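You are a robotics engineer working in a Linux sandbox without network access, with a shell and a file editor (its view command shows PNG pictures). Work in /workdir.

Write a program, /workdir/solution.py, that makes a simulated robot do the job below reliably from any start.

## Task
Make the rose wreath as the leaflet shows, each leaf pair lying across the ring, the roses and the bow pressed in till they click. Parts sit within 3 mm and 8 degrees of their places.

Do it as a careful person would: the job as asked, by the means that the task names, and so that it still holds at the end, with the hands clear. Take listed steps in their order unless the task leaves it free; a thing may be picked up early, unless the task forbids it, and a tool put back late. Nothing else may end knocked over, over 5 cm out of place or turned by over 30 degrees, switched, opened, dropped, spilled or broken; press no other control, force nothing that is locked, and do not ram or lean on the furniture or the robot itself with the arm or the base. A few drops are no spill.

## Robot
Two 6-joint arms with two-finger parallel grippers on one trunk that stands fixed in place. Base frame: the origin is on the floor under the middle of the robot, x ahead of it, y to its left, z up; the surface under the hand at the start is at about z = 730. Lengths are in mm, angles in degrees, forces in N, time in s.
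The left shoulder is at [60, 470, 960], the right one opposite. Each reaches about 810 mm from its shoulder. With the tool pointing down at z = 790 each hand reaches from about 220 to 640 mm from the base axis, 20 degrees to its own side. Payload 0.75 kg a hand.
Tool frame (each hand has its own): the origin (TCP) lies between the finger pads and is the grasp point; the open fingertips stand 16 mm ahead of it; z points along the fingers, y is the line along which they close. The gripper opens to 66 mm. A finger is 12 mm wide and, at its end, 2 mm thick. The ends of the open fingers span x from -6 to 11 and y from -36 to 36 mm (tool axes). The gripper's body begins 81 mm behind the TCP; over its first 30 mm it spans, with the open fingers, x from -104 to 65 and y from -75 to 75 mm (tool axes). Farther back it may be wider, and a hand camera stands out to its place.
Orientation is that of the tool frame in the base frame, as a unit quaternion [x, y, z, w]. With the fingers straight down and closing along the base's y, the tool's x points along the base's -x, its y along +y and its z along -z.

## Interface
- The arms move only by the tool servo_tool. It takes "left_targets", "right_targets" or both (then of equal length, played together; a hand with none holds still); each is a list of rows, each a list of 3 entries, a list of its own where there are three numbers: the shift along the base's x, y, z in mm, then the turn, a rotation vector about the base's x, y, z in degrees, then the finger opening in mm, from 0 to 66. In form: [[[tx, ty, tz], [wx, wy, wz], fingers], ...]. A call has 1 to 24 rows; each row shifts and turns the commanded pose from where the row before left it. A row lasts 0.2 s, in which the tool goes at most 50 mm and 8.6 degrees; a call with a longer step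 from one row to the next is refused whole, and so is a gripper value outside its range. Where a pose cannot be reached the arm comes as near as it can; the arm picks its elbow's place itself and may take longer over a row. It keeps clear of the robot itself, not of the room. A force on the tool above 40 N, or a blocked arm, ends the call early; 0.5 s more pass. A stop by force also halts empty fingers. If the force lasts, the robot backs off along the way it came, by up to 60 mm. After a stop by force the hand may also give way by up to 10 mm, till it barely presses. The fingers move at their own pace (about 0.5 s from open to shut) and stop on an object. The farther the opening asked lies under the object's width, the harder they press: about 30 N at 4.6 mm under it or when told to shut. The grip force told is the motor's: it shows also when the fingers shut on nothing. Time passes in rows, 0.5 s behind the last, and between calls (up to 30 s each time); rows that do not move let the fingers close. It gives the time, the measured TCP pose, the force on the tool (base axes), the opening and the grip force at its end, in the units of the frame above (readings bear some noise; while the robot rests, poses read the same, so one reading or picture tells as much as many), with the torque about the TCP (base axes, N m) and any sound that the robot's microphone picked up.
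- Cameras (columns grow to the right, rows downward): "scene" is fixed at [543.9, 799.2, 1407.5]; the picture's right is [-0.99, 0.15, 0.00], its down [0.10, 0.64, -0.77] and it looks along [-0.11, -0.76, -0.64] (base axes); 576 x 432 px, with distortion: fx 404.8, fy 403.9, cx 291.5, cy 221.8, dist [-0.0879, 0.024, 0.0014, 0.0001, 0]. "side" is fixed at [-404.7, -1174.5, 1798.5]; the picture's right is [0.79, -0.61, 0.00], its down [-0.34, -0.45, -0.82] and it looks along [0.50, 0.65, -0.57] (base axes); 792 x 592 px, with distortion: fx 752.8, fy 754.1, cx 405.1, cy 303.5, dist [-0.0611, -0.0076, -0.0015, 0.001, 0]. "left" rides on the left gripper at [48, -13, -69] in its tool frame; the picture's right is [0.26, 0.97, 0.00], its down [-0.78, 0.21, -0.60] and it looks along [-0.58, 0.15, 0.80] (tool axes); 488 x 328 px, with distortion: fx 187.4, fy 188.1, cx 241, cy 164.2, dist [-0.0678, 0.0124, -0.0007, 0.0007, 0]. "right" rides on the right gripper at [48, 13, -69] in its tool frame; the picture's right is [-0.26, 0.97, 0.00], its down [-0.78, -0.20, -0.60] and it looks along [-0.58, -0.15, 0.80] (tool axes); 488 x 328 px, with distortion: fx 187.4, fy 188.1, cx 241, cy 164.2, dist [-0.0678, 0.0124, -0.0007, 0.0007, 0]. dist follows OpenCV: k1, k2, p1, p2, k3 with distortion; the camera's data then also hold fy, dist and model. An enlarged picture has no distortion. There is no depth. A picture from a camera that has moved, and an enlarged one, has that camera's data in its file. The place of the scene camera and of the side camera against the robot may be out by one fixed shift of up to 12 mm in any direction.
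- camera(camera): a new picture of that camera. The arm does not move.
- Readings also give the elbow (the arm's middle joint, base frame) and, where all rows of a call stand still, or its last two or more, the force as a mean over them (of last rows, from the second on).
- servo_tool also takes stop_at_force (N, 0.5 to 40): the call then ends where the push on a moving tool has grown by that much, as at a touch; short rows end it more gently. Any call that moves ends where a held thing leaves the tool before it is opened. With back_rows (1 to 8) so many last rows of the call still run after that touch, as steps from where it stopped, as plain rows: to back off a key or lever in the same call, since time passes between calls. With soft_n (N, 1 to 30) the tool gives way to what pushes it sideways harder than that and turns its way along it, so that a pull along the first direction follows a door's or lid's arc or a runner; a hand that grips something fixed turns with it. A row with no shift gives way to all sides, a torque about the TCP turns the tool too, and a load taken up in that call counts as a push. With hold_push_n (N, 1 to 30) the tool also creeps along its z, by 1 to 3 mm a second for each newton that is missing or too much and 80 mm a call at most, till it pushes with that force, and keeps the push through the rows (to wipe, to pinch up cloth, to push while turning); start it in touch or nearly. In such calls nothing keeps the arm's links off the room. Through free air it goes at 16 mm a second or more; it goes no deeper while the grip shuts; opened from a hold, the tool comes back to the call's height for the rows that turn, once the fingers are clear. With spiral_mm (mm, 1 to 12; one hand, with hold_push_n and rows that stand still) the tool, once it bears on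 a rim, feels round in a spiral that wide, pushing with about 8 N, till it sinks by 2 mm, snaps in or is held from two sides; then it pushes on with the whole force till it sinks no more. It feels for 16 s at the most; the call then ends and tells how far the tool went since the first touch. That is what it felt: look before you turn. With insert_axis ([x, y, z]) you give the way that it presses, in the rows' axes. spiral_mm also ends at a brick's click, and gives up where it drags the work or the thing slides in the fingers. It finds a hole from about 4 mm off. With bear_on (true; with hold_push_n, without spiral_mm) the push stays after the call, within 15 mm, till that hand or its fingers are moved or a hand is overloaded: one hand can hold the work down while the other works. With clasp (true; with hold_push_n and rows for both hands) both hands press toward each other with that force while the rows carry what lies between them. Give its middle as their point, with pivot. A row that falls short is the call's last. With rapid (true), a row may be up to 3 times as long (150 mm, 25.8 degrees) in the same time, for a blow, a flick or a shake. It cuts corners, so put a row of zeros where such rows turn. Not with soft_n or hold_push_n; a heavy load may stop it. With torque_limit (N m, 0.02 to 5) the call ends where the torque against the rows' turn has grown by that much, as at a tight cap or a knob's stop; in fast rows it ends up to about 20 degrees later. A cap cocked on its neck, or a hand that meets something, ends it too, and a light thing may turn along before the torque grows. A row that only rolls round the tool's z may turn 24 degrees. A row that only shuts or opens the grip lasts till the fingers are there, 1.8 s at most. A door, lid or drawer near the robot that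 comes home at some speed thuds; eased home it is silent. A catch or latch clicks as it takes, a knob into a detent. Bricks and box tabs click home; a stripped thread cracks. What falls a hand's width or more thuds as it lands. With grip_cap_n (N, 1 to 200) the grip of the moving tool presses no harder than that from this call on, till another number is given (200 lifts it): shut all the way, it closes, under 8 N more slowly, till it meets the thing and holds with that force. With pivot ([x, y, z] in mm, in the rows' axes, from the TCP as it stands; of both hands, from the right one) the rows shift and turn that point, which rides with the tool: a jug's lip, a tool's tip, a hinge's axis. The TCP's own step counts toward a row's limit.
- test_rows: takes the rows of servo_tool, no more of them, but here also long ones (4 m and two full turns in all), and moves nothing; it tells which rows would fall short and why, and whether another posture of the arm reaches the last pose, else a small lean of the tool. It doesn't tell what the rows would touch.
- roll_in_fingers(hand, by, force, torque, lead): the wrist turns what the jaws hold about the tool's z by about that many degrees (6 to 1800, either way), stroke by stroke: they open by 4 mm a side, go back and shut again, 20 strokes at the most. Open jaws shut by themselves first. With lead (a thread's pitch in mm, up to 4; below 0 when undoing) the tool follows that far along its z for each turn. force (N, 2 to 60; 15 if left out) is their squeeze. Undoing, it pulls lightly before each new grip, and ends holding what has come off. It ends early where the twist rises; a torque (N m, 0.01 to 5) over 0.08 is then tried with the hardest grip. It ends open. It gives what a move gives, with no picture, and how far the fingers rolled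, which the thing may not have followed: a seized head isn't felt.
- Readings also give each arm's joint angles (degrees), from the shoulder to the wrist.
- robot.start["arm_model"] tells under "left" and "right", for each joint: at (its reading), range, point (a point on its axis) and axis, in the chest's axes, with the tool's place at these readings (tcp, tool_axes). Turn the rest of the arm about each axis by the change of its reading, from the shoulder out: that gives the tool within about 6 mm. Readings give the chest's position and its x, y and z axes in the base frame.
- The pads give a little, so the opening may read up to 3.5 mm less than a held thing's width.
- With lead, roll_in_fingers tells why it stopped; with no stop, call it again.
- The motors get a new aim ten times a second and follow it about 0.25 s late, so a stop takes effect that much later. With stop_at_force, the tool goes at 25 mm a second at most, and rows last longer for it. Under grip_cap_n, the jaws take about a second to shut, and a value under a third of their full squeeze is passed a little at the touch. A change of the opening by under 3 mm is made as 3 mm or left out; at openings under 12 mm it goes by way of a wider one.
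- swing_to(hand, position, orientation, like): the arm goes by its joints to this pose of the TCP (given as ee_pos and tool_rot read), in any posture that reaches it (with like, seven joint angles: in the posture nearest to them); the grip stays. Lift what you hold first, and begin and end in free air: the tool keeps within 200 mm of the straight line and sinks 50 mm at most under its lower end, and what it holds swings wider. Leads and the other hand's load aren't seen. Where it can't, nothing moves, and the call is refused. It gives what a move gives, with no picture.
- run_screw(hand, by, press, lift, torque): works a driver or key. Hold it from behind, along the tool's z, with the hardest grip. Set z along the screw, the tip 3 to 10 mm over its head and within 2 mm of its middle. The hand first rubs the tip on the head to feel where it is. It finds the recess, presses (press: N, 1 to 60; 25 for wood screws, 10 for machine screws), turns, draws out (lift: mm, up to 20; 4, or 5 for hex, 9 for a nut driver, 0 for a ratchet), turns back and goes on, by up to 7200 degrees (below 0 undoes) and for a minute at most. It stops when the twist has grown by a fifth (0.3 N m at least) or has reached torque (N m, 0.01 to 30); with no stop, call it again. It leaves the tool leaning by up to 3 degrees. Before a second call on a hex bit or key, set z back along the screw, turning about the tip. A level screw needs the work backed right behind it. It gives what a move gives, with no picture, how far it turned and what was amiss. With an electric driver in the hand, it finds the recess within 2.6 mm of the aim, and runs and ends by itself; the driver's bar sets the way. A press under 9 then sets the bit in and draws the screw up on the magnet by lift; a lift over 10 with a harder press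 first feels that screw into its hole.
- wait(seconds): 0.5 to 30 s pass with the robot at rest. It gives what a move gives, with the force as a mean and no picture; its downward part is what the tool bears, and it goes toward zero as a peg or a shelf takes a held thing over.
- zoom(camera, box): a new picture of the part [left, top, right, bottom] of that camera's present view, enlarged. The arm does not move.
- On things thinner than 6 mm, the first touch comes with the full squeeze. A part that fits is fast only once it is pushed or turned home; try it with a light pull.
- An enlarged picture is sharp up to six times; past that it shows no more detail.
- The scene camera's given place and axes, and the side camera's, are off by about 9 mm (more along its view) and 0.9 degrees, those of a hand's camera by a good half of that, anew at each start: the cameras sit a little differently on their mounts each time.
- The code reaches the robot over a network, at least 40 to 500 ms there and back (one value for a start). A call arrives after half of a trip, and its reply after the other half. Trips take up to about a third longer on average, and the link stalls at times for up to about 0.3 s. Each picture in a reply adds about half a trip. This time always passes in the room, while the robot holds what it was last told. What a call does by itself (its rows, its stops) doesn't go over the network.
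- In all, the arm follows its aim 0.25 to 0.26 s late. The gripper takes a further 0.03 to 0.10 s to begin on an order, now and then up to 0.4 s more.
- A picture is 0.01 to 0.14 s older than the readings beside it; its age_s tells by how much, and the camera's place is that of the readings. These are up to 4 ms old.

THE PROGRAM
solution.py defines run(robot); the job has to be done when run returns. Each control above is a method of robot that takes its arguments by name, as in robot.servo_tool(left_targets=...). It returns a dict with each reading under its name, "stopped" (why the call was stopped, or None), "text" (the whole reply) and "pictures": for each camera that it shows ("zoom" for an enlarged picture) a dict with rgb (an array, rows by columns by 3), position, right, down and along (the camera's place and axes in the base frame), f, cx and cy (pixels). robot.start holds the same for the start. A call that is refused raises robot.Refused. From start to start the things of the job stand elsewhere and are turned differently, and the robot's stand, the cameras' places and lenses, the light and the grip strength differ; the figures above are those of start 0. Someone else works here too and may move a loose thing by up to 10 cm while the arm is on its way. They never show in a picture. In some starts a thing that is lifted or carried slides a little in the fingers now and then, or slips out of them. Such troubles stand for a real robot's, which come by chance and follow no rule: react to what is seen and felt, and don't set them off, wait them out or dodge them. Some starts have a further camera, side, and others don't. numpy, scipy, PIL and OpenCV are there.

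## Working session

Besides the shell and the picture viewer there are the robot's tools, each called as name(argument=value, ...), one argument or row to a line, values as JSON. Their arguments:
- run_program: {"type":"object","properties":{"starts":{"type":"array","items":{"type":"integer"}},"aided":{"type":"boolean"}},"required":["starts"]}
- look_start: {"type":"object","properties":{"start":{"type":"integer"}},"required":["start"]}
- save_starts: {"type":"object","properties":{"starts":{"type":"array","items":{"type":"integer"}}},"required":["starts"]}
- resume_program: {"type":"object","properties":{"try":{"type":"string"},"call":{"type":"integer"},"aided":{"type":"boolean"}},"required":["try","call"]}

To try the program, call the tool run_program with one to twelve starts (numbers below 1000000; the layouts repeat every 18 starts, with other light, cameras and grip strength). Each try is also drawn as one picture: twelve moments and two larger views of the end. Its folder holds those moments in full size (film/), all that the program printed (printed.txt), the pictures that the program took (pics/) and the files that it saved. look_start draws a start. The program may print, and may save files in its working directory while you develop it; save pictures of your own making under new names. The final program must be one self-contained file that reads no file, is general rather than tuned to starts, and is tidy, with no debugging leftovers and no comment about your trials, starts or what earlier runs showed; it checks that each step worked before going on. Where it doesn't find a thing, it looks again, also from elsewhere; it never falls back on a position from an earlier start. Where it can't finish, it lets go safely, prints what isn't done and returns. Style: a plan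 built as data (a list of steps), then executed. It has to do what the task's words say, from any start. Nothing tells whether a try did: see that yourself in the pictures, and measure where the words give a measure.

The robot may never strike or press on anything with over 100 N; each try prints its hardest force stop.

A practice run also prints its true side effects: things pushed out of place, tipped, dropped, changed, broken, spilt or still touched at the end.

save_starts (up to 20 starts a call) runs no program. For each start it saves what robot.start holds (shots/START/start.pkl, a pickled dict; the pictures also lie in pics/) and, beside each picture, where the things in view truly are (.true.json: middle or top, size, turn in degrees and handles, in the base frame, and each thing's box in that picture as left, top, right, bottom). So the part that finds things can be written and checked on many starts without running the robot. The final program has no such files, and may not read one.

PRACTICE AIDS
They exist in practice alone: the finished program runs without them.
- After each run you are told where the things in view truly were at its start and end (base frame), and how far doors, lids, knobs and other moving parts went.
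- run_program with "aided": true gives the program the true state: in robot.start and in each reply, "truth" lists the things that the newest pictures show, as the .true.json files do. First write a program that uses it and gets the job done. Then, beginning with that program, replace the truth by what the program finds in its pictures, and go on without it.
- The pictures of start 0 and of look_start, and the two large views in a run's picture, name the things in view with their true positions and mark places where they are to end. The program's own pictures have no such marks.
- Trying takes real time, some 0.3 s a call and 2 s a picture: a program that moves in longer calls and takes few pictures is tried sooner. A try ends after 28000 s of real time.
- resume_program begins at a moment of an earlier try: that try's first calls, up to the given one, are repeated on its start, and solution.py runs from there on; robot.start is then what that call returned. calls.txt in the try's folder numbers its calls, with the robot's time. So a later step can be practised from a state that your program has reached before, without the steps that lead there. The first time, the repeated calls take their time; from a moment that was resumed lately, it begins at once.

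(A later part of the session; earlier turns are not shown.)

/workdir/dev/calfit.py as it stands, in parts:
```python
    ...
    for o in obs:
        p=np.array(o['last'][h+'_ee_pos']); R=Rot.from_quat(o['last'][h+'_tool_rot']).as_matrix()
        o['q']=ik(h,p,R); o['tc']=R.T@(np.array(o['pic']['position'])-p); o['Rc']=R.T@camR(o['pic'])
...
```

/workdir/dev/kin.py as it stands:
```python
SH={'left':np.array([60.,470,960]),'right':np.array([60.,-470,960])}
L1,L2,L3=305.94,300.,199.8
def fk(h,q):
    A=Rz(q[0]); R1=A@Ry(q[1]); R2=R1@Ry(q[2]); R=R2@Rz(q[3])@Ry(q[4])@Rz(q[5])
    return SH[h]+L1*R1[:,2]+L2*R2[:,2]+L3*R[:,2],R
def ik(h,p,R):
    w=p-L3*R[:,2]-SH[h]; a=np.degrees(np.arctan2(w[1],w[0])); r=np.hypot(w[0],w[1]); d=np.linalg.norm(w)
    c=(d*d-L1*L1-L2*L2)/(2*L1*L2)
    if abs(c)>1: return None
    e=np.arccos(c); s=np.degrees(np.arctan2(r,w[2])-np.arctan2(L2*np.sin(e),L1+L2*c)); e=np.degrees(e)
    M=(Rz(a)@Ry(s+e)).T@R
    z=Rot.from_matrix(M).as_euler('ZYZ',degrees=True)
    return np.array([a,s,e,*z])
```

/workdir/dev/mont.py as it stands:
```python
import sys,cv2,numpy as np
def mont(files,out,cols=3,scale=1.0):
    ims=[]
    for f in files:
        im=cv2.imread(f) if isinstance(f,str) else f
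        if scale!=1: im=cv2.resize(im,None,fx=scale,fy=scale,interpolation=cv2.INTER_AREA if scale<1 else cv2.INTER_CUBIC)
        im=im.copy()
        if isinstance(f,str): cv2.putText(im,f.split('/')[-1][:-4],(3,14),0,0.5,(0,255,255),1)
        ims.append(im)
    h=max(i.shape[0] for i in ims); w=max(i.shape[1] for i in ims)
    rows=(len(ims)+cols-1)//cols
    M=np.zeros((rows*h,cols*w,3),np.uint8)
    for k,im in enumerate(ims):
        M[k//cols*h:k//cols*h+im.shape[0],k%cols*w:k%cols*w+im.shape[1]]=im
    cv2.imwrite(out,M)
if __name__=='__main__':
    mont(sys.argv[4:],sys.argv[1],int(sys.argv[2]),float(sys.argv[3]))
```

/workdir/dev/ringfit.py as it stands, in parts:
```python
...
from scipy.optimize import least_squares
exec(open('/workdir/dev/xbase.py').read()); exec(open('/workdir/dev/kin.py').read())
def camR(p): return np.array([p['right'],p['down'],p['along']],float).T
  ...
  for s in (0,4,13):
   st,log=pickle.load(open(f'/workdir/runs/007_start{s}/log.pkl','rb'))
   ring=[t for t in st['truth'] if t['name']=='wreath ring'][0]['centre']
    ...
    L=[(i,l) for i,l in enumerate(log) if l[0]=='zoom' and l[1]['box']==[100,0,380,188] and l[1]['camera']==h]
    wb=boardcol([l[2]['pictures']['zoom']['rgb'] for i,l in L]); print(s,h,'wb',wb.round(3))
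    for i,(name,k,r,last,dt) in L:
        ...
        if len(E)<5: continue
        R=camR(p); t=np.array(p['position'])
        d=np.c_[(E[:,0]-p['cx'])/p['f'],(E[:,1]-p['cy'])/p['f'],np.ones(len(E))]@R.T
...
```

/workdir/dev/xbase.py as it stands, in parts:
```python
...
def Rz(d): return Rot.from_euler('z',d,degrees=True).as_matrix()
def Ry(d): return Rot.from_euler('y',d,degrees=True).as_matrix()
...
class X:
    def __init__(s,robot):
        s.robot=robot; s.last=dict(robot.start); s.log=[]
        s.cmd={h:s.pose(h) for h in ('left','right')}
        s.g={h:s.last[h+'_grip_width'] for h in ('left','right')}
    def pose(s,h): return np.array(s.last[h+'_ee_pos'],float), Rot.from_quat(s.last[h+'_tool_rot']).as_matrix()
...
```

View /workdir/tmp/f1.png

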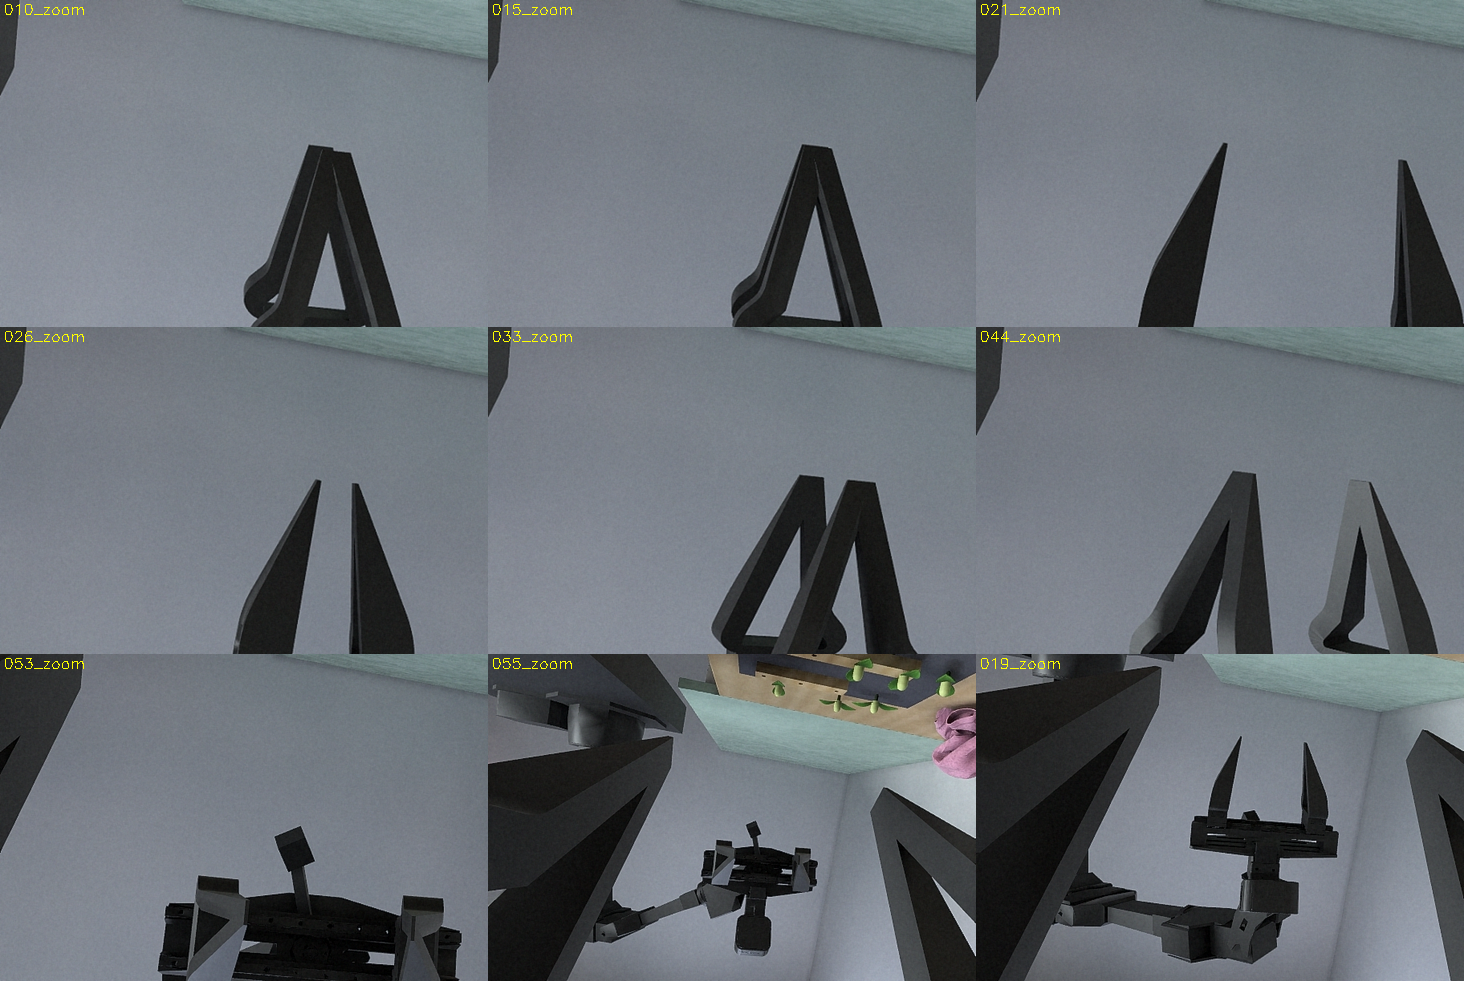

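View /workdir/tmp/f2.png

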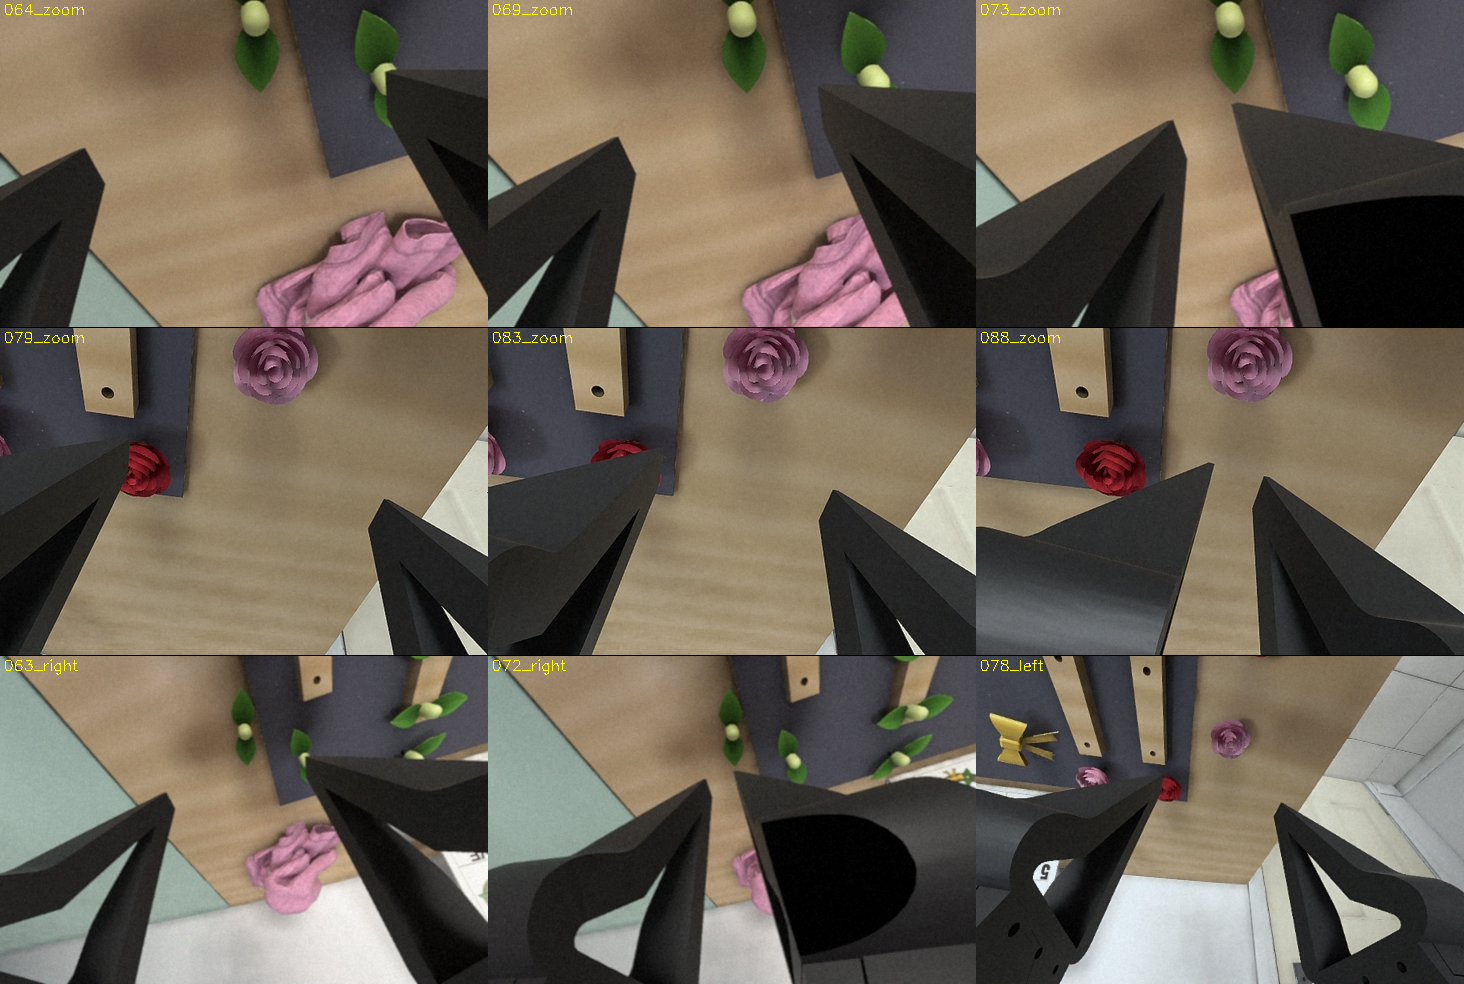

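```bash
cd /workdir && cat > dev/sil.py <<'EOF'
import numpy as np, cv2, pickle
from scipy.spatial.transform import Rotation as Rot
def rv(w): return Rot.from_rotvec(w,degrees=True).as_matrix()
def grid_faces(n,m,wrap=False):
    i,j=np.mgrid[:n-1,:m if wrap else m-1]; k=(j+1)%m
    return np.stack([i*m+j,i*m+k,(i+1)*m+k,(i+1)*m+j],-1).reshape(-1,4)
def mesh(*patches):
    """patches: (grid (n,m,3), wrap, label)"""
    V,F,L,o=[],[],[],0
    for g,wrap,lab in patches:
        f=grid_faces(g.shape[0],g.shape[1],wrap); V.append(g.reshape(-1,3)); F.append(f+o); L.append(np.full(len(f),lab)); o+=len(V[-1])
    return np.concatenate(V),np.concatenate(F),np.concatenate(L)
def px(p,Q): return Q[...,:2]/np.maximum(Q[...,2:],1)*p['f']+[p['cx'],p['cy']]
def render(p,Q,F):
    uv=np.clip(np.round(px(p,Q)*16),-1e6,1e6).astype(np.int32)[F]; z=Q[F,2]
    ids=np.zeros(p['rgb'].shape[:2],np.uint16)
    zz=z.mean(1)
    for i in np.argsort(-zz):
        if z[i].min()>3: cv2.fillConvexPoly(ids,uv[i],int(i)+1,8,4)
    return ids,zz
def outline(p,Q,F,L,labels,step=3):
    ids,zz=render(p,Q,F); lab=np.r_[0,L][ids]; depth=np.r_[1e9,zz]; out=[]
    H,W=ids.shape
    for c in labels:
        m=(lab==c).astype(np.uint8)
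        cs,_=cv2.findContours(m,cv2.RETR_LIST,cv2.CHAIN_APPROX_NONE)
        cs=[k[:,0] for k in cs if len(k)>12]
        if not cs: continue
        uv=np.concatenate([k[::step] for k in cs]); 
        sm=np.concatenate([((k+np.roll(k,1,0)+np.roll(k,-1,0))/3)[::step] for k in cs])
        t=np.concatenate([(np.roll(k,-3,0)-np.roll(k,3,0))[::step] for k in cs]).astype(float)
        ln=np.linalg.norm(t,axis=1); n=np.c_[-t[:,1],t[:,0]]/np.maximum(ln,1e-9)[:,None]
        ok=(ln>3.5)&(uv.min(1)>3)&(uv[:,0]<W-4)&(uv[:,1]<H-4); uv,n,sm=uv[ok],n[ok],sm[ok]
        o=np.round(uv+2.5*n).astype(int); f=ids[uv[:,1],uv[:,0]]; fo=ids[o[:,1],o[:,0]]
        ok=(depth[fo]>depth[f]-1)&(lab[o[:,1],o[:,0]]!=c)
        if 'ignore' in p: ok&=~p['ignore'][uv[:,1],uv[:,0]]
        out.append((c,sm[ok],n[ok],f[ok].astype(int)-1))
    return out
def search(p,c,uv,n,reach,w=3):
    s=np.arange(-reach-w,reach+w+1,dtype=np.float32)
    X=(uv[:,None]+s[None,:,None]*n[:,None]).astype(np.float32)
    prof=cv2.remap(p['score'][c],X,None,cv2.INTER_LINEAR,borderMode=cv2.BORDER_REPLICATE)
    k=np.r_[-np.ones(w),0,np.ones(w)]*np.r_[np.linspace(.5,1,w),0,np.linspace(1,.5,w)]; k/=k[k>0].sum()
    resp=-np.lib.stride_tricks.sliding_window_view(prof,2*w+1,axis=1)@k
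    d=s[w:-w]; j=np.clip(np.argmax(resp*np.exp(-.5*(d/reach/1.0)**2),1),1,len(d)-2); i=np.arange(len(uv))
    a,b,e=resp[i,j-1],resp[i,j],resp[i,j+1]
    return d[j]+np.clip((a-e)/2/np.minimum(a-2*b+e,-1e-6),-1,1),b
def fit(views,place,F,L,labels,x0,sigma,reaches=(20,14,10,6,4,3,3),xprior=None,eps=1e-2,minresp=.2):
    x=np.array(x0,float); xp=x.copy() if xprior is None else xprior
    for reach in reaches:
        J,D,Wt=[],[],[]; tot=0
        for vi,p in enumerate(views):
            Q=place(x,vi); ol=[o for o in outline(p,Q,F,L,labels) if len(o[1])]
            if not ol: continue
            dd=[search(p,c,uv,n,reach) for c,uv,n,f in ol]
            d=np.concatenate([a for a,b in dd]); w=np.concatenate([b for a,b in dd])
            uv,n,f=[np.concatenate([o[k] for o in ol]) for k in (1,2,3)]
            C=Q[F[f]].mean(1); ray=(uv-[p['cx'],p['cy']])/p['f']
            g=np.c_[n,-(n*ray).sum(1)]*(p['f']/C[:,2:])
            j=np.zeros((len(d),len(x)))
            for k in p.get('free',range(len(x))):
                y=x.copy(); y[k]+=eps; j[:,k]=((place(y,vi)[F[f]].mean(1)-C)*g).sum(1)/eps
            J.append(j); D.append(d); Wt.append(np.clip((w-minresp)/minresp,0,1)); p['dbg']=(uv,n,d,Wt[-1])
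        J,D,Wt=np.concatenate(J),np.concatenate(D),np.concatenate(Wt)
        dx=np.zeros(len(x)); sc=max(reach/4,1.)
        for it in range(6):
            r=D-J@dx; w=Wt/(1+(r/(sc*(2 if it<2 else 1)))**2)/sc**2/4
            A=J.T@(J*w[:,None])+np.diag(1/sigma**2); dx=np.linalg.solve(A,J.T@(w*D)+(xp-x)/sigma**2)
        x+=dx
    r=D-J@dx
    return x,dict(cov=np.linalg.inv(A),inl=float((Wt*(np.abs(r)<1.5)).mean()),med=float(np.median(np.abs(r[Wt>0]))),n=len(r))
def draw(p):
    im=np.ascontiguousarray(p['rgb'][...,::-1]).copy()
    if 'dbg' in p:
        for uv,n,d,w in zip(*p['dbg']):
            cv2.circle(im,tuple(np.round(uv*16).astype(int)),12,(0,255,0) if w>0.3 and abs(d)<1.5 else (0,0,255),-1,cv2.LINE_AA,4)
    return im
def camR(p): return np.array([p['right'],p['down'],p['along']],float).T
EOF
cat > dev/fingerfit.py <<'EOF'
import sys; sys.path.insert(0,'/workdir/dev')
from sil import *
from mont import mont
np.set_printoptions(suppress=True,linewidth=200,precision=2)
def fingers(s,g):
    # s: xa,xb,t0, xc,xd,yi,t1, dy
    u=np.linspace(0,1,14)[:,None]; out=[]
    for sg in (1,-1):
        tip=np.array([[s[0],0,16],[s[1],0,16],[s[1],s[2],16],[s[0],s[2],16]]); base=np.array([[s[3],s[5],-19],[s[4],s[5],-19],[s[4],s[5]+s[6],-19],[s[3],s[5]+s[6],-19]])
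        G=tip[None]*(1-u[...,None])+base[None]*u[...,None]; G=np.concatenate([np.tile(tip.mean(0),(1,4,1)),G])
        G[...,1]=sg*(G[...,1]+g/2+s[7]); out.append((G,True,1))
    for sg in (1,-1):
        G=out[0 if sg==1 else 1][0]; out.append((np.stack([G[-1],G[-1]+(G[-1]-G[-2])*2]),True,2))
    return mesh(*out)
views=[]
for s in (0,4,13):
    st,log=pickle.load(open(f'/workdir/runs/007_start{s}/log.pkl','rb'))
    for i,(name,k,r,last,dt) in enumerate(log):
        if name!='zoom': continue
        p=dict(r['pictures']['zoom']); own=k['box']==[130,70,350,218]
        if not own and (k['box']==[100,0,380,188] or p['f']<700 or s!=0): continue
        h=k['camera'] if own else 'right'
        t=np.array(last[h+'_ee_pos']); R=Rot.from_quat(last[h+'_tool_rot']).as_matrix()
        p['Rc']=R.T@camR(p); p['tc']=R.T@(np.array(p['position'])-t); p['g']=last[h+'_grip_width']; p['key']=(s,h) if own else (s,i); p['own']=own
        lum=cv2.GaussianBlur(p['rgb'].astype(np.float32).mean(2),(0,0),.7); p['score']={1:np.clip(-lum/60,-2.5,0)}
        if not own and abs(p['Rc'][2,2])>.6: continue
        views.append(p)
keys=list(dict.fromkeys(p['key'] for p in views)); print(keys,[p['g'] for p in views])
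s0=np.array([-5,5,1.5,-17,17,1,10,0.])
x0=np.r_[s0,np.zeros(6*len(keys))]; sig=np.r_[np.full(8,5.),np.zeros(6*len(keys))]
init={(0,'right'):[-9,0,8],(0,'left'):[2.8,-2.6,6.5],(4,'right'):[0,-1.5,9],(4,'left'):[0,-3.5,1],(13,'right'):[0,0,0],(13,'left'):[-14,-6,14]}
for p in views:
    k=8+6*keys.index(p['key']); p['k']=k; p['free']=list(range(8))+list(range(k,k+6))
    sig[k:k+6]=[10,10,10,.5,.5,.5] if p['own'] else [10,10,10,3,3,3]
V,F,L=fingers(s0,10)
def place(x,vi):
    p=views[vi]; k=p['k']; V=fingers(x[:8],p['g'])[0]
    if p['own']: return (V-p['tc']-x[k:k+3])@(rv(x[k+3:k+6])@p['Rc'])
    return (V@rv(x[k+3:k+6]).T-p['tc'])@p['Rc']+x[k:k+3]
# coarse init by search
for key in keys:
    vs=[i for i,p in enumerate(views) if p['key']==key]; k=views[vs[0]]['k']; best=None
    if views[vs[0]]['own']: x0[k:k+3]=init[key]; continue
    p=views[vs[0]]; ids,_=render(p,place(x0,vs[0]),F); m=(ids>0).astype(np.float32); m=cv2.GaussianBlur(m,(0,0),1.5)-cv2.GaussianBlur(m,(0,0),6)
    sc=p['score'][1]; ys,xs=np.nonzero(ids); y0,y1,x0_,x1=max(ys.min()-15,0),ys.min()+70,max(xs.min()-15,0),xs.max()+15
    c=cv2.matchTemplate(sc,m[y0:y1,x0_:x1],cv2.TM_CCOEFF); _,_,_,loc=cv2.minMaxLoc(c); z=np.linalg.norm(p['tc'])
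    x0[k:k+2]=(np.array(loc)-[x0_,y0])*z/p['f']
x,info=fit(views,place,F,L,[1],x0,sig,reaches=(30,25,20,14,10,8,6,4,3,3,3),minresp=.08)
print(x[:8],np.sqrt(np.diag(info['cov']))[:8],info['inl'],info['med'])
for i,k in enumerate(keys): print(k,x[8+6*i:14+6*i])
mont([draw(p) for p in views][:20],'/workdir/tmp/ff.png',5,.65)
EOF
python dev/fingerfit.py
```

```text
[(0, 8), (0, 12), (0, 18), (0, 22), (0, 28), (0, 32), (0, 38), (0, 42), (0, 'right'), (0, 'left'), (4, 'right'), (4, 'left'), (13, 'right'), (13, 'left')] [66.0, 12.9, 66.0, 12.7, 65.7, 13.3, 66.0, 12.9, 66.0, 44.0, 13.0, 66.0, 44.0, 13.0, 66.0, 43.9, 13.0, 66.0, 43.9, 13.0, 65.9, 44.0, 13.0, 65.9, 44.0, 13.0]
[ -2.44   7.26   1.82 -15.66  14.03   3.73  14.02  -0.09] [1.85 1.85 0.13 1.85 1.84 0.06 0.17 0.04] 0.903882005246515 0.313152263487804
(0, 8) [22.46 44.36  5.92  1.82  6.79  0.05]
(0, 12) [22.54 44.79  0.94 -0.16  7.33  0.28]
(0, 18) [23.37 45.75 13.05 -6.85  0.9   0.35]
(0, 22) [23.31 46.98  1.4  -6.72  1.15  0.6 ]
(0, 28) [24.4  45.26  4.71 -4.22 -5.31 -0.82]
(0, 32) [24.83 45.31  1.92 -3.08 -5.89 -0.82]
(0, 38) [22.51 44.6   7.55 -2.82  5.86  0.68]
(0, 42) [22.66 44.56  3.27 -3.54  5.04  3.03]
(0, 'right') [-10.35   2.04   5.69   0.61   0.58   0.33]
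(0, 'left') [ 3.12 -2.88 -3.63  0.07 -0.09  0.18]
(4, 'right') [ 0.89  0.23  5.97  0.11 -0.12  0.59]
(4, 'left') [ 0.43 -5.98 -2.58 -0.48  0.12 -0.24]
(13, 'right') [ 2.21  0.4  -2.17 -0.03 -0.33 -0.1 ]
(13, 'left') [-13.51  -7.73   7.73   0.25   0.56   0.17]
```

View /workdir/tmp/ff.png

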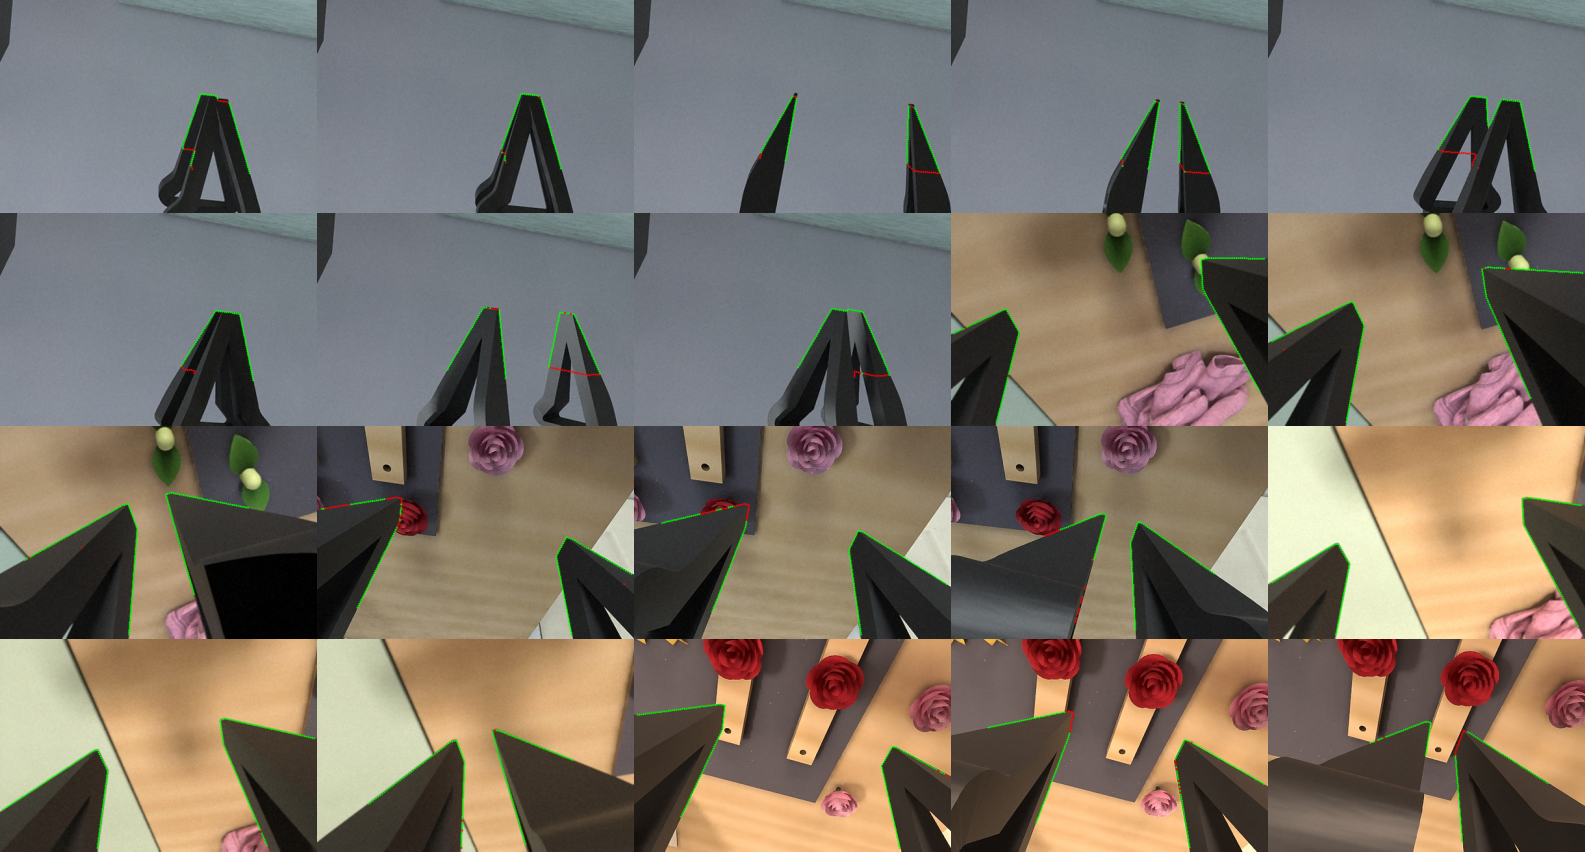

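```bash
cd /workdir && cat > dev/t.py <<'EOF'
import sys; sys.path.insert(0,'/workdir/dev')
from sil import *
np.set_printoptions(suppress=True,linewidth=200,precision=3)
for s in range(0,6):
    st=pickle.load(open(f'/workdir/shots/{s}/start.pkl','rb'))
    for h in ('left','right'):
        p=st['pictures'][h]; t=np.array(st[h+'_ee_pos']); R=Rot.from_quat(st[h+'_tool_rot']).as_matrix()
        print(s,h,R.T@(np.array(p['position'])-t),Rot.from_matrix(R.T@camR(p)).as_rotvec(degrees=True),p['f'],p['cx'],p['cy'])
st,log=pickle.load(open(f'/workdir/runs/007_start0/log.pkl','rb'))
for name,k,r,last,dt in log[84:90]:
    print(name,{a:b for a,b in r.items() if a not in('pictures','truth','text')}); print(repr(r['text'][:700]))
    for p in r['pictures'].values(): print({a:b for a,b in p.items() if a!='rgb'})
EOF
python dev/t.py | cut -c1-900
```

```text
0 left [ 48.169 -12.716 -70.872] [-31.08  -23.969  72.415] 187.4 241.0 164.2
0 right [ 48.526  12.126 -70.045] [-25.666 -33.252 100.683] 187.4 241.0 164.2
1 left [ 48.244 -11.971 -70.783] [-31.098 -24.102  72.382] 187.4 241.0 164.2
1 right [ 48.511  12.967 -69.953] [-25.749 -33.456 100.737] 187.4 241.0 164.2
2 left [ 47.799 -12.315 -70.663] [-31.183 -23.917  72.434] 187.4 241.0 164.2
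2 right [ 48.121  13.255 -69.396] [-25.632 -33.39  100.882] 187.4 241.0 164.2
3 left [ 47.815 -11.87  -70.486] [-31.13  -24.016  72.359] 187.4 241.0 164.2
3 right [ 48.07   13.436 -69.462] [-25.709 -33.39  100.812] 187.4 241.0 164.2
4 left [ 47.041 -13.149 -70.866] [-31.1   -24.014  72.305] 187.4 241.0 164.2
4 right [ 46.959  12.582 -69.704] [-25.698 -33.456 100.717] 187.4 241.0 164.2
5 left [ 48.235 -13.007 -70.626] [-31.196 -23.997  72.479] 187.4 241.0 164.2
5 right [ 48.022  12.188 -69.778] [-25.668 -33.279 100.888] 187.4 241.0 164.2
servo_tool {'stopped': None, 'time_s': 77.2, 'left_ee_pos': [475.0, 431.2, 901.9], 'left_tool_rot': [0.004, 0.996, -0.007, 0.084], 'left_ft_force': [-2.4, 0.0, -0.6], 'left_wrist_torque': [-0.01, -0.03, -0.06], 'left_grip_width': 13.0, 'left_gripper_force': 0.0, 'left_joint angles': [5.4, 11.8, 0.0, 106.6, -0.1, 52.0, 4.9], 'left_elbow': [179.0, 459.1, 1241.9], 'right_ee_pos': [486.5, -71.9, 849.0], 'right_tool_rot': [-0.699, 0.701, 0.108, 0.09], 'right_ft_force': [1.3, 0.1, 1.7], 'right_wrist_torque': [-0.08, 0.08, -0.02], 'right_grip_width': 66.0, 'right_gripper_force': 0.0, 'right_joint angles': [38.5, 47.5, 0.0, 57.6, 14.6, 66.6, -56.2], 'right_elbow': [265.0, -306.9, 1119.0], "right joints allow a turn about the tool's z of": [230.0, -110.0], 'chest position': [-0.0, 0.1, 960.0], 'chest axes': [[1.0, 0.0, 0.0], [0.0, 1.0, 0.0], [0.0, 0.0, 1.0]]}
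"time_s: 77.2\nleft_ee_pos: [475.0, 431.2, 901.9]\nleft_tool_rot: [0.004, 0.996, -0.007, 0.084]\nleft_ft_force: [-2.4, 0.0, -0.6]\nleft_wrist_torque: [-0.01, -0.03, -0.06]\nleft_grip_width: 13.0\nleft_gripper_force: 0.0\nleft_joint angles: [5.4, 11.8, 0.0, 106.6, -0.1, 52.0, 4.9]\nleft_elbow: [179.0, 459.1, 1241.9]\nright_ee_pos: [486.5, -71.9, 849.0]\nright_tool_rot: [-0.699, 0.701, 0.108, 0.09]\nright_ft_force: [1.3, 0.1, 1.7]\nright_wrist_torque: [-0.08, 0.08, -0.02]\nright_grip_width: 66.0\nright_gripper_force: 0.0\nright_joint angles: [38.5, 47.5, 0.0, 57.6, 14.6, 66.6, -56.2]\nright_elbow: [265.0, -306.9, 1119.0]\nright joints allow a turn about the tool's z of: [230.0, -110.0]\nchest position: [-0.0, 0."
camera {'stopped': None, 'taken': ''}
'taken'
{'position': array([ 474.3, -137.3,  902.9]), 'right': array([-0.965,  0.245,  0.096]), 'down': array([0.225, 0.579, 0.783]), 'along': array([ 0.136,  0.777, -0.614]), 'f': 187.4, 'cx': 241.0, 'cy': 164.2, 'fy': 188.1, 'dist': array([-0.068,  0.012, -0.001,  0.001,  0.   ]), 'model': 'radial', 'age_s': 0.052}
zoom {'stopped': None, '1.62 times; it has an f, cx and cy of its own': ''}
'1.62 times; it has an f, cx and cy of its own'
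{'position': array([ 474.3, -137.2,  902.9]), 'right': array([-0.965,  0.245,  0.097]), 'down': array([0.225, 0.579, 0.784]), 'along': array([ 0.136,  0.778, -0.614]), 'f': 302.7, 'cx': 246.5, 'cy': 286.3, 'age_s': 0.051}
servo_tool {'stopped': None, 'time_s': 79.0, 'left_ee_pos': [475.1, 431.2, 901.9], 'left_tool_rot': [0.004, 0.996, -0.007, 0.084], 'left_ft_force': [-2.1, 0.1, -0.4], 'left_wrist_torque': [0.01, -0.1, -0.04], 'left_grip_width': 13.0, 'left_gripper_force': 0.0, 'left_joint angles': [5.4, 11.8, 0.0, 106.6, -0.1, 52.0, 4.9], 'left_elbow': [179.0, 459.1, 1241.9], 'right_ee_pos': [456.0, -28.0, 909.7], 'right_tool_rot': [-0.471, 0.868, 0.071, 0.143], 'right_ft_force': [5.5, 5.7, -0.3], 'right_wrist_torque': [-0.05, 0.12, 0.04], 'right_grip_width': 66.0, 'right_gripper_force': 0.1, 'right_joint angles': [47.3, 39.3, 0.0, 61.4, 2.7, 61.2, -10.7], 'right_elbow': [220.1, -296.1, 1155.0], "right joints allow a turn about the tool's z of": [180.0, -160.0], 'chest position': [-0.0, 0.1, 960.0], 'chest axes': [[1.0, 0.0, 0.0], [0.0, 1.0, 0.0], [0.0, 0.0, 1.0]]}
"time_s: 79.0\nleft_ee_pos: [475.1, 431.2, 901.9]\nleft_tool_rot: [0.004, 0.996, -0.007, 0.084]\nleft_ft_force: [-2.1, 0.1, -0.4]\nleft_wrist_torque: [0.01, -0.1, -0.04]\nleft_grip_width: 13.0\nleft_gripper_force: 0.0\nleft_joint angles: [5.4, 11.8, 0.0, 106.6, -0.1, 52.0, 4.9]\nleft_elbow: [179.0, 459.1, 1241.9]\nright_ee_pos: [456.0, -28.0, 909.7]\nright_tool_rot: [-0.471, 0.868, 0.071, 0.143]\nright_ft_force: [5.5, 5.7, -0.3]\nright_wrist_torque: [-0.05, 0.12, 0.04]\nright_grip_width: 66.0\nright_gripper_force: 0.1\nright_joint angles: [47.3, 39.3, 0.0, 61.4, 2.7, 61.2, -10.7]\nright_elbow: [220.1, -296.1, 1155.0]\nright joints allow a turn about the tool's z of: [180.0, -160.0]\nchest position: [-0.0, 0.1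,"
servo_tool {'stopped': None, 'time_s': 80.3, 'left_ee_pos': [475.0, 431.1, 902.0], 'left_tool_rot': [0.004, 0.996, -0.007, 0.084], 'left_ft_force': [-1.7, 0.4, -0.2], 'left_wrist_torque': [-0.01, -0.01, 0.0], 'left_grip_width': 13.0, 'left_gripper_force': 0.2, 'left_joint angles': [5.4, 11.8, 0.0, 106.6, -0.1, 52.0, 4.9], 'left_elbow': [179.0, 458.8, 1241.0], 'right_ee_pos': [406.4, 1.7, 848.5], 'right_tool_rot': [-0.213, 0.964, 0.041, 0.152], 'right_ft_force': [0.2, 0.3, 1.8], 'right_wrist_torque': [-0.08, 0.05, 0.05], 'right_grip_width': 66.0, 'right_gripper_force': 0.0, 'right_joint angles': [56.6, 42.9, 0.0, 66.8, -10.6, 54.9, 36.6], 'right_elbow': [195.8, -263.0, 1139.0], "right joints allow a turn about the tool's z of": [130.0, -210.0], 'chest position': [-0.0, 0.1, 960.0], 'chest axes': [[1.0, 0.0, 0.0], [0.0, 1.0, 0.0], [0.0, 0.0, 1.0]]}
"time_s: 80.3\nleft_ee_pos: [475.0, 431.1, 902.0]\nleft_tool_rot: [0.004, 0.996, -0.007, 0.084]\nleft_ft_force: [-1.7, 0.4, -0.2]\nleft_wrist_torque: [-0.01, -0.01, 0.0]\nleft_grip_width: 13.0\nleft_gripper_force: 0.2\nleft_joint angles: [5.4, 11.8, 0.0, 106.6, -0.1, 52.0, 4.9]\nleft_elbow: [179.0, 458.8, 1241.0]\nright_ee_pos: [406.4, 1.7, 848.5]\nright_tool_rot: [-0.213, 0.964, 0.041, 0.152]\nright_ft_force: [0.2, 0.3, 1.8]\nright_wrist_torque: [-0.08, 0.05, 0.05]\nright_grip_width: 66.0\nright_gripper_force: 0.0\nright_joint angles: [56.6, 42.9, 0.0, 66.8, -10.6, 54.9, 36.6]\nright_elbow: [195.8, -263.0, 1139.0]\nright joints allow a turn about the tool's z of: [130.0, -210.0]\nchest position: [-0.0, 0.1, 9"
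camera {'stopped': None, 'taken': ''}
'taken'
{'position': array([340.2, -16.4, 899.7]), 'right': array([-0.187,  0.978,  0.094]), 'down': array([0.592, 0.036, 0.805]), 'along': array([ 0.784,  0.206, -0.586]), 'f': 187.4, 'cx': 241.0, 'cy': 164.2, 'fy': 188.1, 'dist': array([-0.068,  0.012, -0.001,  0.001,  0.   ]), 'model': 'radial', 'age_s': 0.037}
```

```bash
cd /workdir && cat > dev/calfit.py <<'EOF'
import sys; sys.path.insert(0,'/workdir/dev')
from sil import *
from scipy.optimize import least_squares
exec(open('/workdir/dev/xbase.py').read()); exec(open('/workdir/dev/kin.py').read())
res=pickle.load(open('/workdir/tmp/ringobs.pkl','rb'))
np.set_printoptions(suppress=True,linewidth=220,precision=2)
MOUNT={'left':(np.array([47.8,-12.7,-70.7]),rv([-31.13,-24.0,72.39])),'right':(np.array([47.8,12.7,-69.7]),rv([-25.68,-33.37,100.79]))}
FING={(0,'right'):[-10.35,2.04,5.69,0.61,0.58,0.33],(0,'left'):[3.12,-2.88,-3.63,0.07,-0.09,0.18],(4,'right'):[0.89,0.23,5.97,0.11,-0.12,0.59],(4,'left'):[0.43,-5.98,-2.58,-0.48,0.12,-0.24],(13,'right'):[2.21,0.4,-2.17,-0.03,-0.33,-0.1],(13,'left'):[-13.51,-7.73,7.73,0.25,0.56,0.17]}
for (s,h),obs in res.items():
    tc,Rc=MOUNT[h]; d=[]
    for o in obs:
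        R=Rot.from_matrix(camR(o['pic'])).as_matrix()@Rc.T; p=o['pic']['position']-R@tc; o['q']=ik(h,p,R)
        j=np.array(o['last'][h+'_joint angles']); sg=1 if h=='right' else -1
        d.append(o['q']-np.array([sg*j[0],j[1]+11.31,j[3]-11.31,sg*j[4],j[5],sg*j[6]]))
        j0=np.array(o['prev'][h+'_joint angles']); o['dir']=np.sign((j-j0)[[0,1,3,4,5,6]]*[sg,1,1,sg,1,sg])
    print(s,h,'q cam - q joints',np.mean(d,0),np.std(d,0))
names=dict(dq=(6,3),base=(3,8),brot=(2,1),tc=(3,.7),Rc=(3,.3),sag=(4,2),len=(3,3),rad=(1,2),back=(6,.3),gain=(6,2))
def run(use,verbose=False):
  print('==',use)
  for (s,h),obs in res.items():
    tc,Rc=MOUNT[h]; F=np.array(FING[s,h])
    sig=np.concatenate([np.full(n,sg if k in use else 1e-3) for k,(n,sg) in names.items()])
    def un(x):
        o,i={},0
        for k,(n,_) in names.items(): o[k]=x[i:i+n]; i+=n
        return o
    def cam(P,o):
        q=o['q']; a=np.radians([q[1],q[1]+q[2]]); _,R=fk(h,q); R2=Rz(q[0])@Ry(q[1]+q[2]); R4=R2@Rz(q[3]); m=np.cross(R[:,2],[0,0,-1.])
        q=q+P['dq']+P['back']*o['dir']+P['gain']*(q-[0,50,60,0,60,0])/100+[0,P['sag'][0]*(np.sin(a[0])+.5*np.sin(a[1])-1.2),P['sag'][1]*(np.sin(a[1])-.9),P['sag'][2]*m@R2[:,2],P['sag'][3]*m@R4[:,1],0]
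        A=rv([*P['brot'],0])@Rz(q[0]); R1=A@Ry(q[1]); R2=R1@Ry(q[2]); R=R2@Rz(q[3])@Ry(q[4])@Rz(q[5])
        p=SH[h]+(L1+P['len'][0])*R1[:,2]+(L2+P['len'][1])*R2[:,2]+(L3+P['len'][2])*R[:,2]
        return p+R@(tc+F[:3]+P['tc'])+P['base'],R@rv(P['Rc']+F[3:])@Rc
    def f(x):
        r=[]; P=un(x*sig)
        for o in obs:
            t,R=cam(P,o); Q=(o['c']+(o['H']-o['c'])*(1+P['rad']/96)-t)@R; p=o['pic']
            r.append(((px(p,Q)-o['uv'])*Q[:,2:]/p['f']).ravel()/.5)
        return np.concatenate(r+[x])
    o=least_squares(f,np.zeros(len(sig)),max_nfev=8); P=un(o.x*sig)
    print(s,h[0],'rms %.2f'%(np.sqrt((o.fun[:-len(sig)]**2).mean())*.5),*[f'{k}{P[k]}' for k in use if verbose])
run(['dq','base','tc','Rc','rad'],1)
run(['dq','base','tc','Rc','rad','brot','len'],1)
run(['dq','base','tc','Rc','rad','sag'],1)
run(['dq','base','tc','Rc','rad','back'],1)
run(['dq','base','tc','Rc','rad','back','sag','brot','len'],1)
EOF
python dev/calfit.py
```

```text
0 right q cam - q joints [-0.   -0.24  0.39  0.05 -0.17  0.05] [0.04 0.08 0.16 0.12 0.17 0.14]
0 left q cam - q joints [-0.05 -0.11  0.1   0.01  0.01 -0.13] [0.04 0.08 0.17 0.2  0.15 0.16]
4 right q cam - q joints [-0.03  0.06 -0.13 -0.09  0.08  0.04] [0.05 0.09 0.18 0.14 0.17 0.15]
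4 left q cam - q joints [ 0.01  0.01 -0.04 -0.11 -0.04 -0.  ] [0.06 0.09 0.19 0.26 0.19 0.18]
13 right q cam - q joints [-0.09 -0.07  0.05  0.07 -0.01 -0.11] [0.04 0.15 0.3  0.19 0.27 0.21]
13 left q cam - q joints [-0.03  0.09 -0.28 -0.01  0.19 -0.03] [0.05 0.16 0.28 0.35 0.21 0.23]
== ['dq', 'base', 'tc', 'Rc', 'rad']
0 r rms 0.17 dq[-0.94 -0.45  0.75  2.49  0.97  0.66] base[ 8.77 -1.2  -0.14] tc[ 1.65 -0.51 -0.3 ] Rc[-0.32 -0.2   0.15] rad[3.85]
0 l rms 0.29 dq[-0.98  0.02  0.41  3.66 -2.02  2.36] base[-4.1  -2.9  -2.28] tc[ 1.06 -0.23 -0.66] Rc[-0.19 -0.01  0.01] rad[3.72]
4 r rms 0.20 dq[ 0.05  0.1   0.3  -0.49  1.1  -2.35] base[5.35 2.33 2.7 ] tc[ 0.49 -0.13 -0.04] Rc[-0.18 -0.26  0.02] rad[3.31]
4 l rms 0.33 dq[ 0.79 -0.25  0.17 -2.83  1.26  1.03] base[ 4.64  3.02 -1.84] tc[ 0.09 -0.18 -1.41] Rc[0.05 0.02 0.03] rad[3.85]
13 r rms 0.18 dq[-0.46 -0.23  0.06  1.22  1.04 -5.3 ] base[2.2  0.16 0.23] tc[ 0.84 -0.48 -0.43] Rc[-0.07  0.03  0.06] rad[4.08]
13 l rms 0.17 dq[-0.4  -0.09 -0.39  1.28 -0.61 -4.84] base[-4.4  -0.74 -3.63] tc[ 0.81 -0.74 -0.6 ] Rc[-0.05 -0.34 -0.02] rad[3.84]
== ['dq', 'base', 'tc', 'Rc', 'rad', 'brot', 'len']
0 r rms 0.16 dq[-0.97  0.01  0.69  2.52  0.93  0.66] base[ 9.92  1.05 -1.42] tc[ 1.25 -0.63 -0.07] Rc[-0.36 -0.13  0.14] rad[3.31] brot[ 0.23 -0.38] len[-1.55 -1.24 -1.2 ]
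0 l rms 0.19 dq[-1.01 -0.19  0.32  3.61 -1.91  2.28] base[-2.28 -6.76 -4.12] tc[ 0.94  0.25 -0.14] Rc[ 0.08 -0.06 -0.07] rad[3.44] brot[ 0.61 -0.25] len[-1.67 -2.22 -2.49]
4 r rms 0.19 dq[ 0.04  0.17  0.2  -0.5   1.12 -2.36] base[6.57 3.63 2.72] tc[ 0.5  -0.12 -0.02] Rc[-0.15 -0.24  0.02] rad[3.11] brot[0.07 0.02] len[-1.65 -0.37 -0.32]
4 l rms 0.30 dq[ 0.79 -0.55  0.18 -2.83  1.32  1.06] base[ 7.82  1.28 -3.58] tc[ 0.14 -0.42 -0.15] Rc[-0.07 -0.1   0.07] rad[3.5] brot[0.04 0.42] len[-1.21 -1.92 -2.75]
13 r rms 0.13 dq[-0.44  0.09 -0.09  1.16  1.13 -5.31] base[ 4.42  1.45 -1.37] tc[ 0.5  -0.42 -0.06] Rc[0.03 0.07 0.04] rad[3.48] brot[0.42 0.05] len[-1.54 -1.05 -1.06]
13 l rms 0.12 dq[-0.39 -0.03 -0.39  1.32 -0.63 -4.79] base[-1.71 -2.96 -5.16] tc[ 0.5  -0.76 -0.08] Rc[-0.16 -0.33  0.  ] rad[3.28] brot[-0.24  0.17] len[-1.69 -1.77 -1.52]
== ['dq', 'base', 'tc', 'Rc', 'rad', 'sag']
0 r rms 0.17 dq[-0.96 -0.42  0.7   2.52  0.95  0.64] base[ 8.57 -1.3  -0.69] tc[ 1.55 -0.49 -0.73] Rc[-0.3  -0.16  0.14] rad[3.78] sag[ 0.02  0.1  -0.23 -0.02]
0 l rms 0.26 dq[-0.96  0.06  0.53  3.68 -2.07  2.39] base[-3.97 -3.65 -0.48] tc[ 1.38 -0.14  0.01] Rc[-0.18 -0.15 -0.02] rad[3.74] sag[-0.03  0.11  0.44  0.09]
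4 r rms 0.18 dq[-0.03  0.34  0.03 -0.46  1.07 -2.43] base[4.18 1.85 3.21] tc[ 0.67 -0.06 -0.24] Rc[-0.16 -0.27  0.01] rad[3.4] sag[-0.24  0.3  -0.18  0.  ]
4 l rms 0.31 dq[ 0.78 -0.24  0.32 -2.84  1.1   1.04] base[4.82 3.05 0.53] tc[ 0.13 -0.16  0.07] Rc[ 0.06 -0.07  0.03] rad[3.85] sag[-0.    0.04  0.41  0.34]
13 r rms 0.18 dq[-0.47 -0.16 -0.    1.21  1.04 -5.32] base[1.92 0.05 0.93] tc[ 0.91 -0.53 -0.21] Rc[-0.09  0.03  0.07] rad[4.16] sag[-0.08 -0.03  0.08  0.01]
13 l rms 0.17 dq[-0.41 -0.11 -0.35  1.27 -0.63 -4.85] base[-4.27 -0.75 -3.65] tc[ 0.73 -0.75 -0.53] Rc[-0.05 -0.36 -0.01] rad[3.77] sag[0.01 0.06 0.01 0.07]
== ['dq', 'base', 'tc', 'Rc', 'rad', 'back']
0 r rms 0.16 dq[-0.97 -0.47  0.68  2.48  1.05  0.64] base[ 8.47 -1.06 -0.82] tc[ 1.59 -0.56 -0.43] Rc[-0.32 -0.19  0.15] rad[3.81] back[-0.01  0.    0.   -0.02  0.01 -0.04]
0 l rms 0.25 dq[-0.9  -0.18  0.63  3.66 -2.03  2.44] base[-4.08 -4.28 -3.03] tc[ 1.02 -0.09 -0.41] Rc[-0.16 -0.04 -0.01] rad[3.48] back[-0.   -0.01 -0.05 -0.02 -0.02  0.01]
4 r rms 0.18 dq[ 0.01  0.1   0.2  -0.48  1.17 -2.39] base[4.86 2.58 1.93] tc[ 0.33 -0.16 -0.13] Rc[-0.15 -0.24  0.02] rad[3.23] back[-0.01 -0.   -0.01 -0.04 -0.02 -0.02]
4 l rms 0.29 dq[ 0.78 -0.25  0.21 -2.83  1.24  0.97] base[ 4.83  3.07 -1.56] tc[-0.14 -0.17 -1.24] Rc[0.06 0.02 0.05] rad[3.74] back[ 0.01  0.01 -0.02 -0.03 -0.03  0.04]
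13 r rms 0.17 dq[-0.48 -0.23  0.02  1.24  1.07 -5.34] base[2.07 0.28 0.17] tc[ 0.82 -0.49 -0.34] Rc[-0.07  0.05  0.06] rad[4.05] back[-0.01  0.    0.01 -0.02  0.01  0.01]
13 l rms 0.17 dq[-0.42 -0.06 -0.43  1.28 -0.61 -4.88] base[-4.42 -0.37 -3.56] tc[ 0.75 -0.79 -0.64] Rc[-0.06 -0.33 -0.01] rad[3.88] back[-0.   -0.01 -0.    0.   -0.01  0.  ]
== ['dq', 'base', 'tc', 'Rc', 'rad', 'back', 'sag', 'brot', 'len']
0 r rms 0.13 dq[-1.04  0.18  0.34  2.6   1.06  0.59] base[ 8.21 -0.08 -3.71] tc[ 0.96 -0.57 -0.16] Rc[-0.31 -0.02  0.12] rad[3.37] back[-0.01  0.01  0.01 -0.03  0.02 -0.03] sag[-0.09  0.31 -0.58 -0.16] brot[ 0.21 -0.4 ] len[-0.74 -0.74 -3.02]
0 l rms 0.14 dq[-0.97  0.31  0.56  3.65 -2.09  2.32] base[-2.41 -7.45 -2.18] tc[ 0.88  0.37 -0.02] Rc[ 0.05 -0.1  -0.08] rad[3.06] back[-0.   -0.01 -0.04 -0.01 -0.02 -0.01] sag[-0.12  0.25  0.54  0.15] brot[ 0.1  -0.57] len[-1.75 -2.   -0.43]
4 r rms 0.13 dq[ 0.04  0.41 -0.31 -0.48  1.2  -2.39] base[4.89 1.66 1.18] tc[ 0.07 -0.07 -0.04] Rc[-0.04 -0.19 -0.01] rad[2.96] back[-0.03 -0.01 -0.02 -0.06 -0.02 -0.04] sag[-0.06  0.71 -0.24  0.43] brot[0.16 0.04] len[-1.66  0.77 -0.74]
4 l rms 0.25 dq[ 0.78 -0.21  0.3  -2.85  1.08  1.02] base[8.39 1.47 0.07] tc[ 0.19 -0.54 -0.04] Rc[-0.07 -0.22  0.08] rad[3.31] back[-0.    0.   -0.02 -0.05 -0.02  0.04] sag[-0.16  0.22  0.43  0.4 ] brot[-0.14  0.27] len[-1.65 -1.94 -0.69]
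13 r rms 0.12 dq[-0.43  0.16  0.02  1.16  1.11 -5.3 ] base[ 4.56  1.42 -0.95] tc[ 0.4  -0.45 -0.03] Rc[0.03 0.06 0.04] rad[3.31] back[-0.01  0.    0.   -0.01 -0.    0.  ] sag[0.08 0.23 0.16 0.09] brot[ 0.55 -0.08] len[-2.02 -0.26 -0.56]
13 l rms 0.12 dq[-0.38 -0.13 -0.33  1.33 -0.6  -4.8 ] base[-1.9  -2.92 -5.78] tc[ 0.38 -0.78 -0.09] Rc[-0.17 -0.28  0.01] rad[3.28] back[ 0.   -0.   -0.01  0.01 -0.01  0.01] sag[ 0.05  0.04 -0.05 -0.09] brot[-0.25  0.17] len[-1.75 -1.36 -1.7 ]
```

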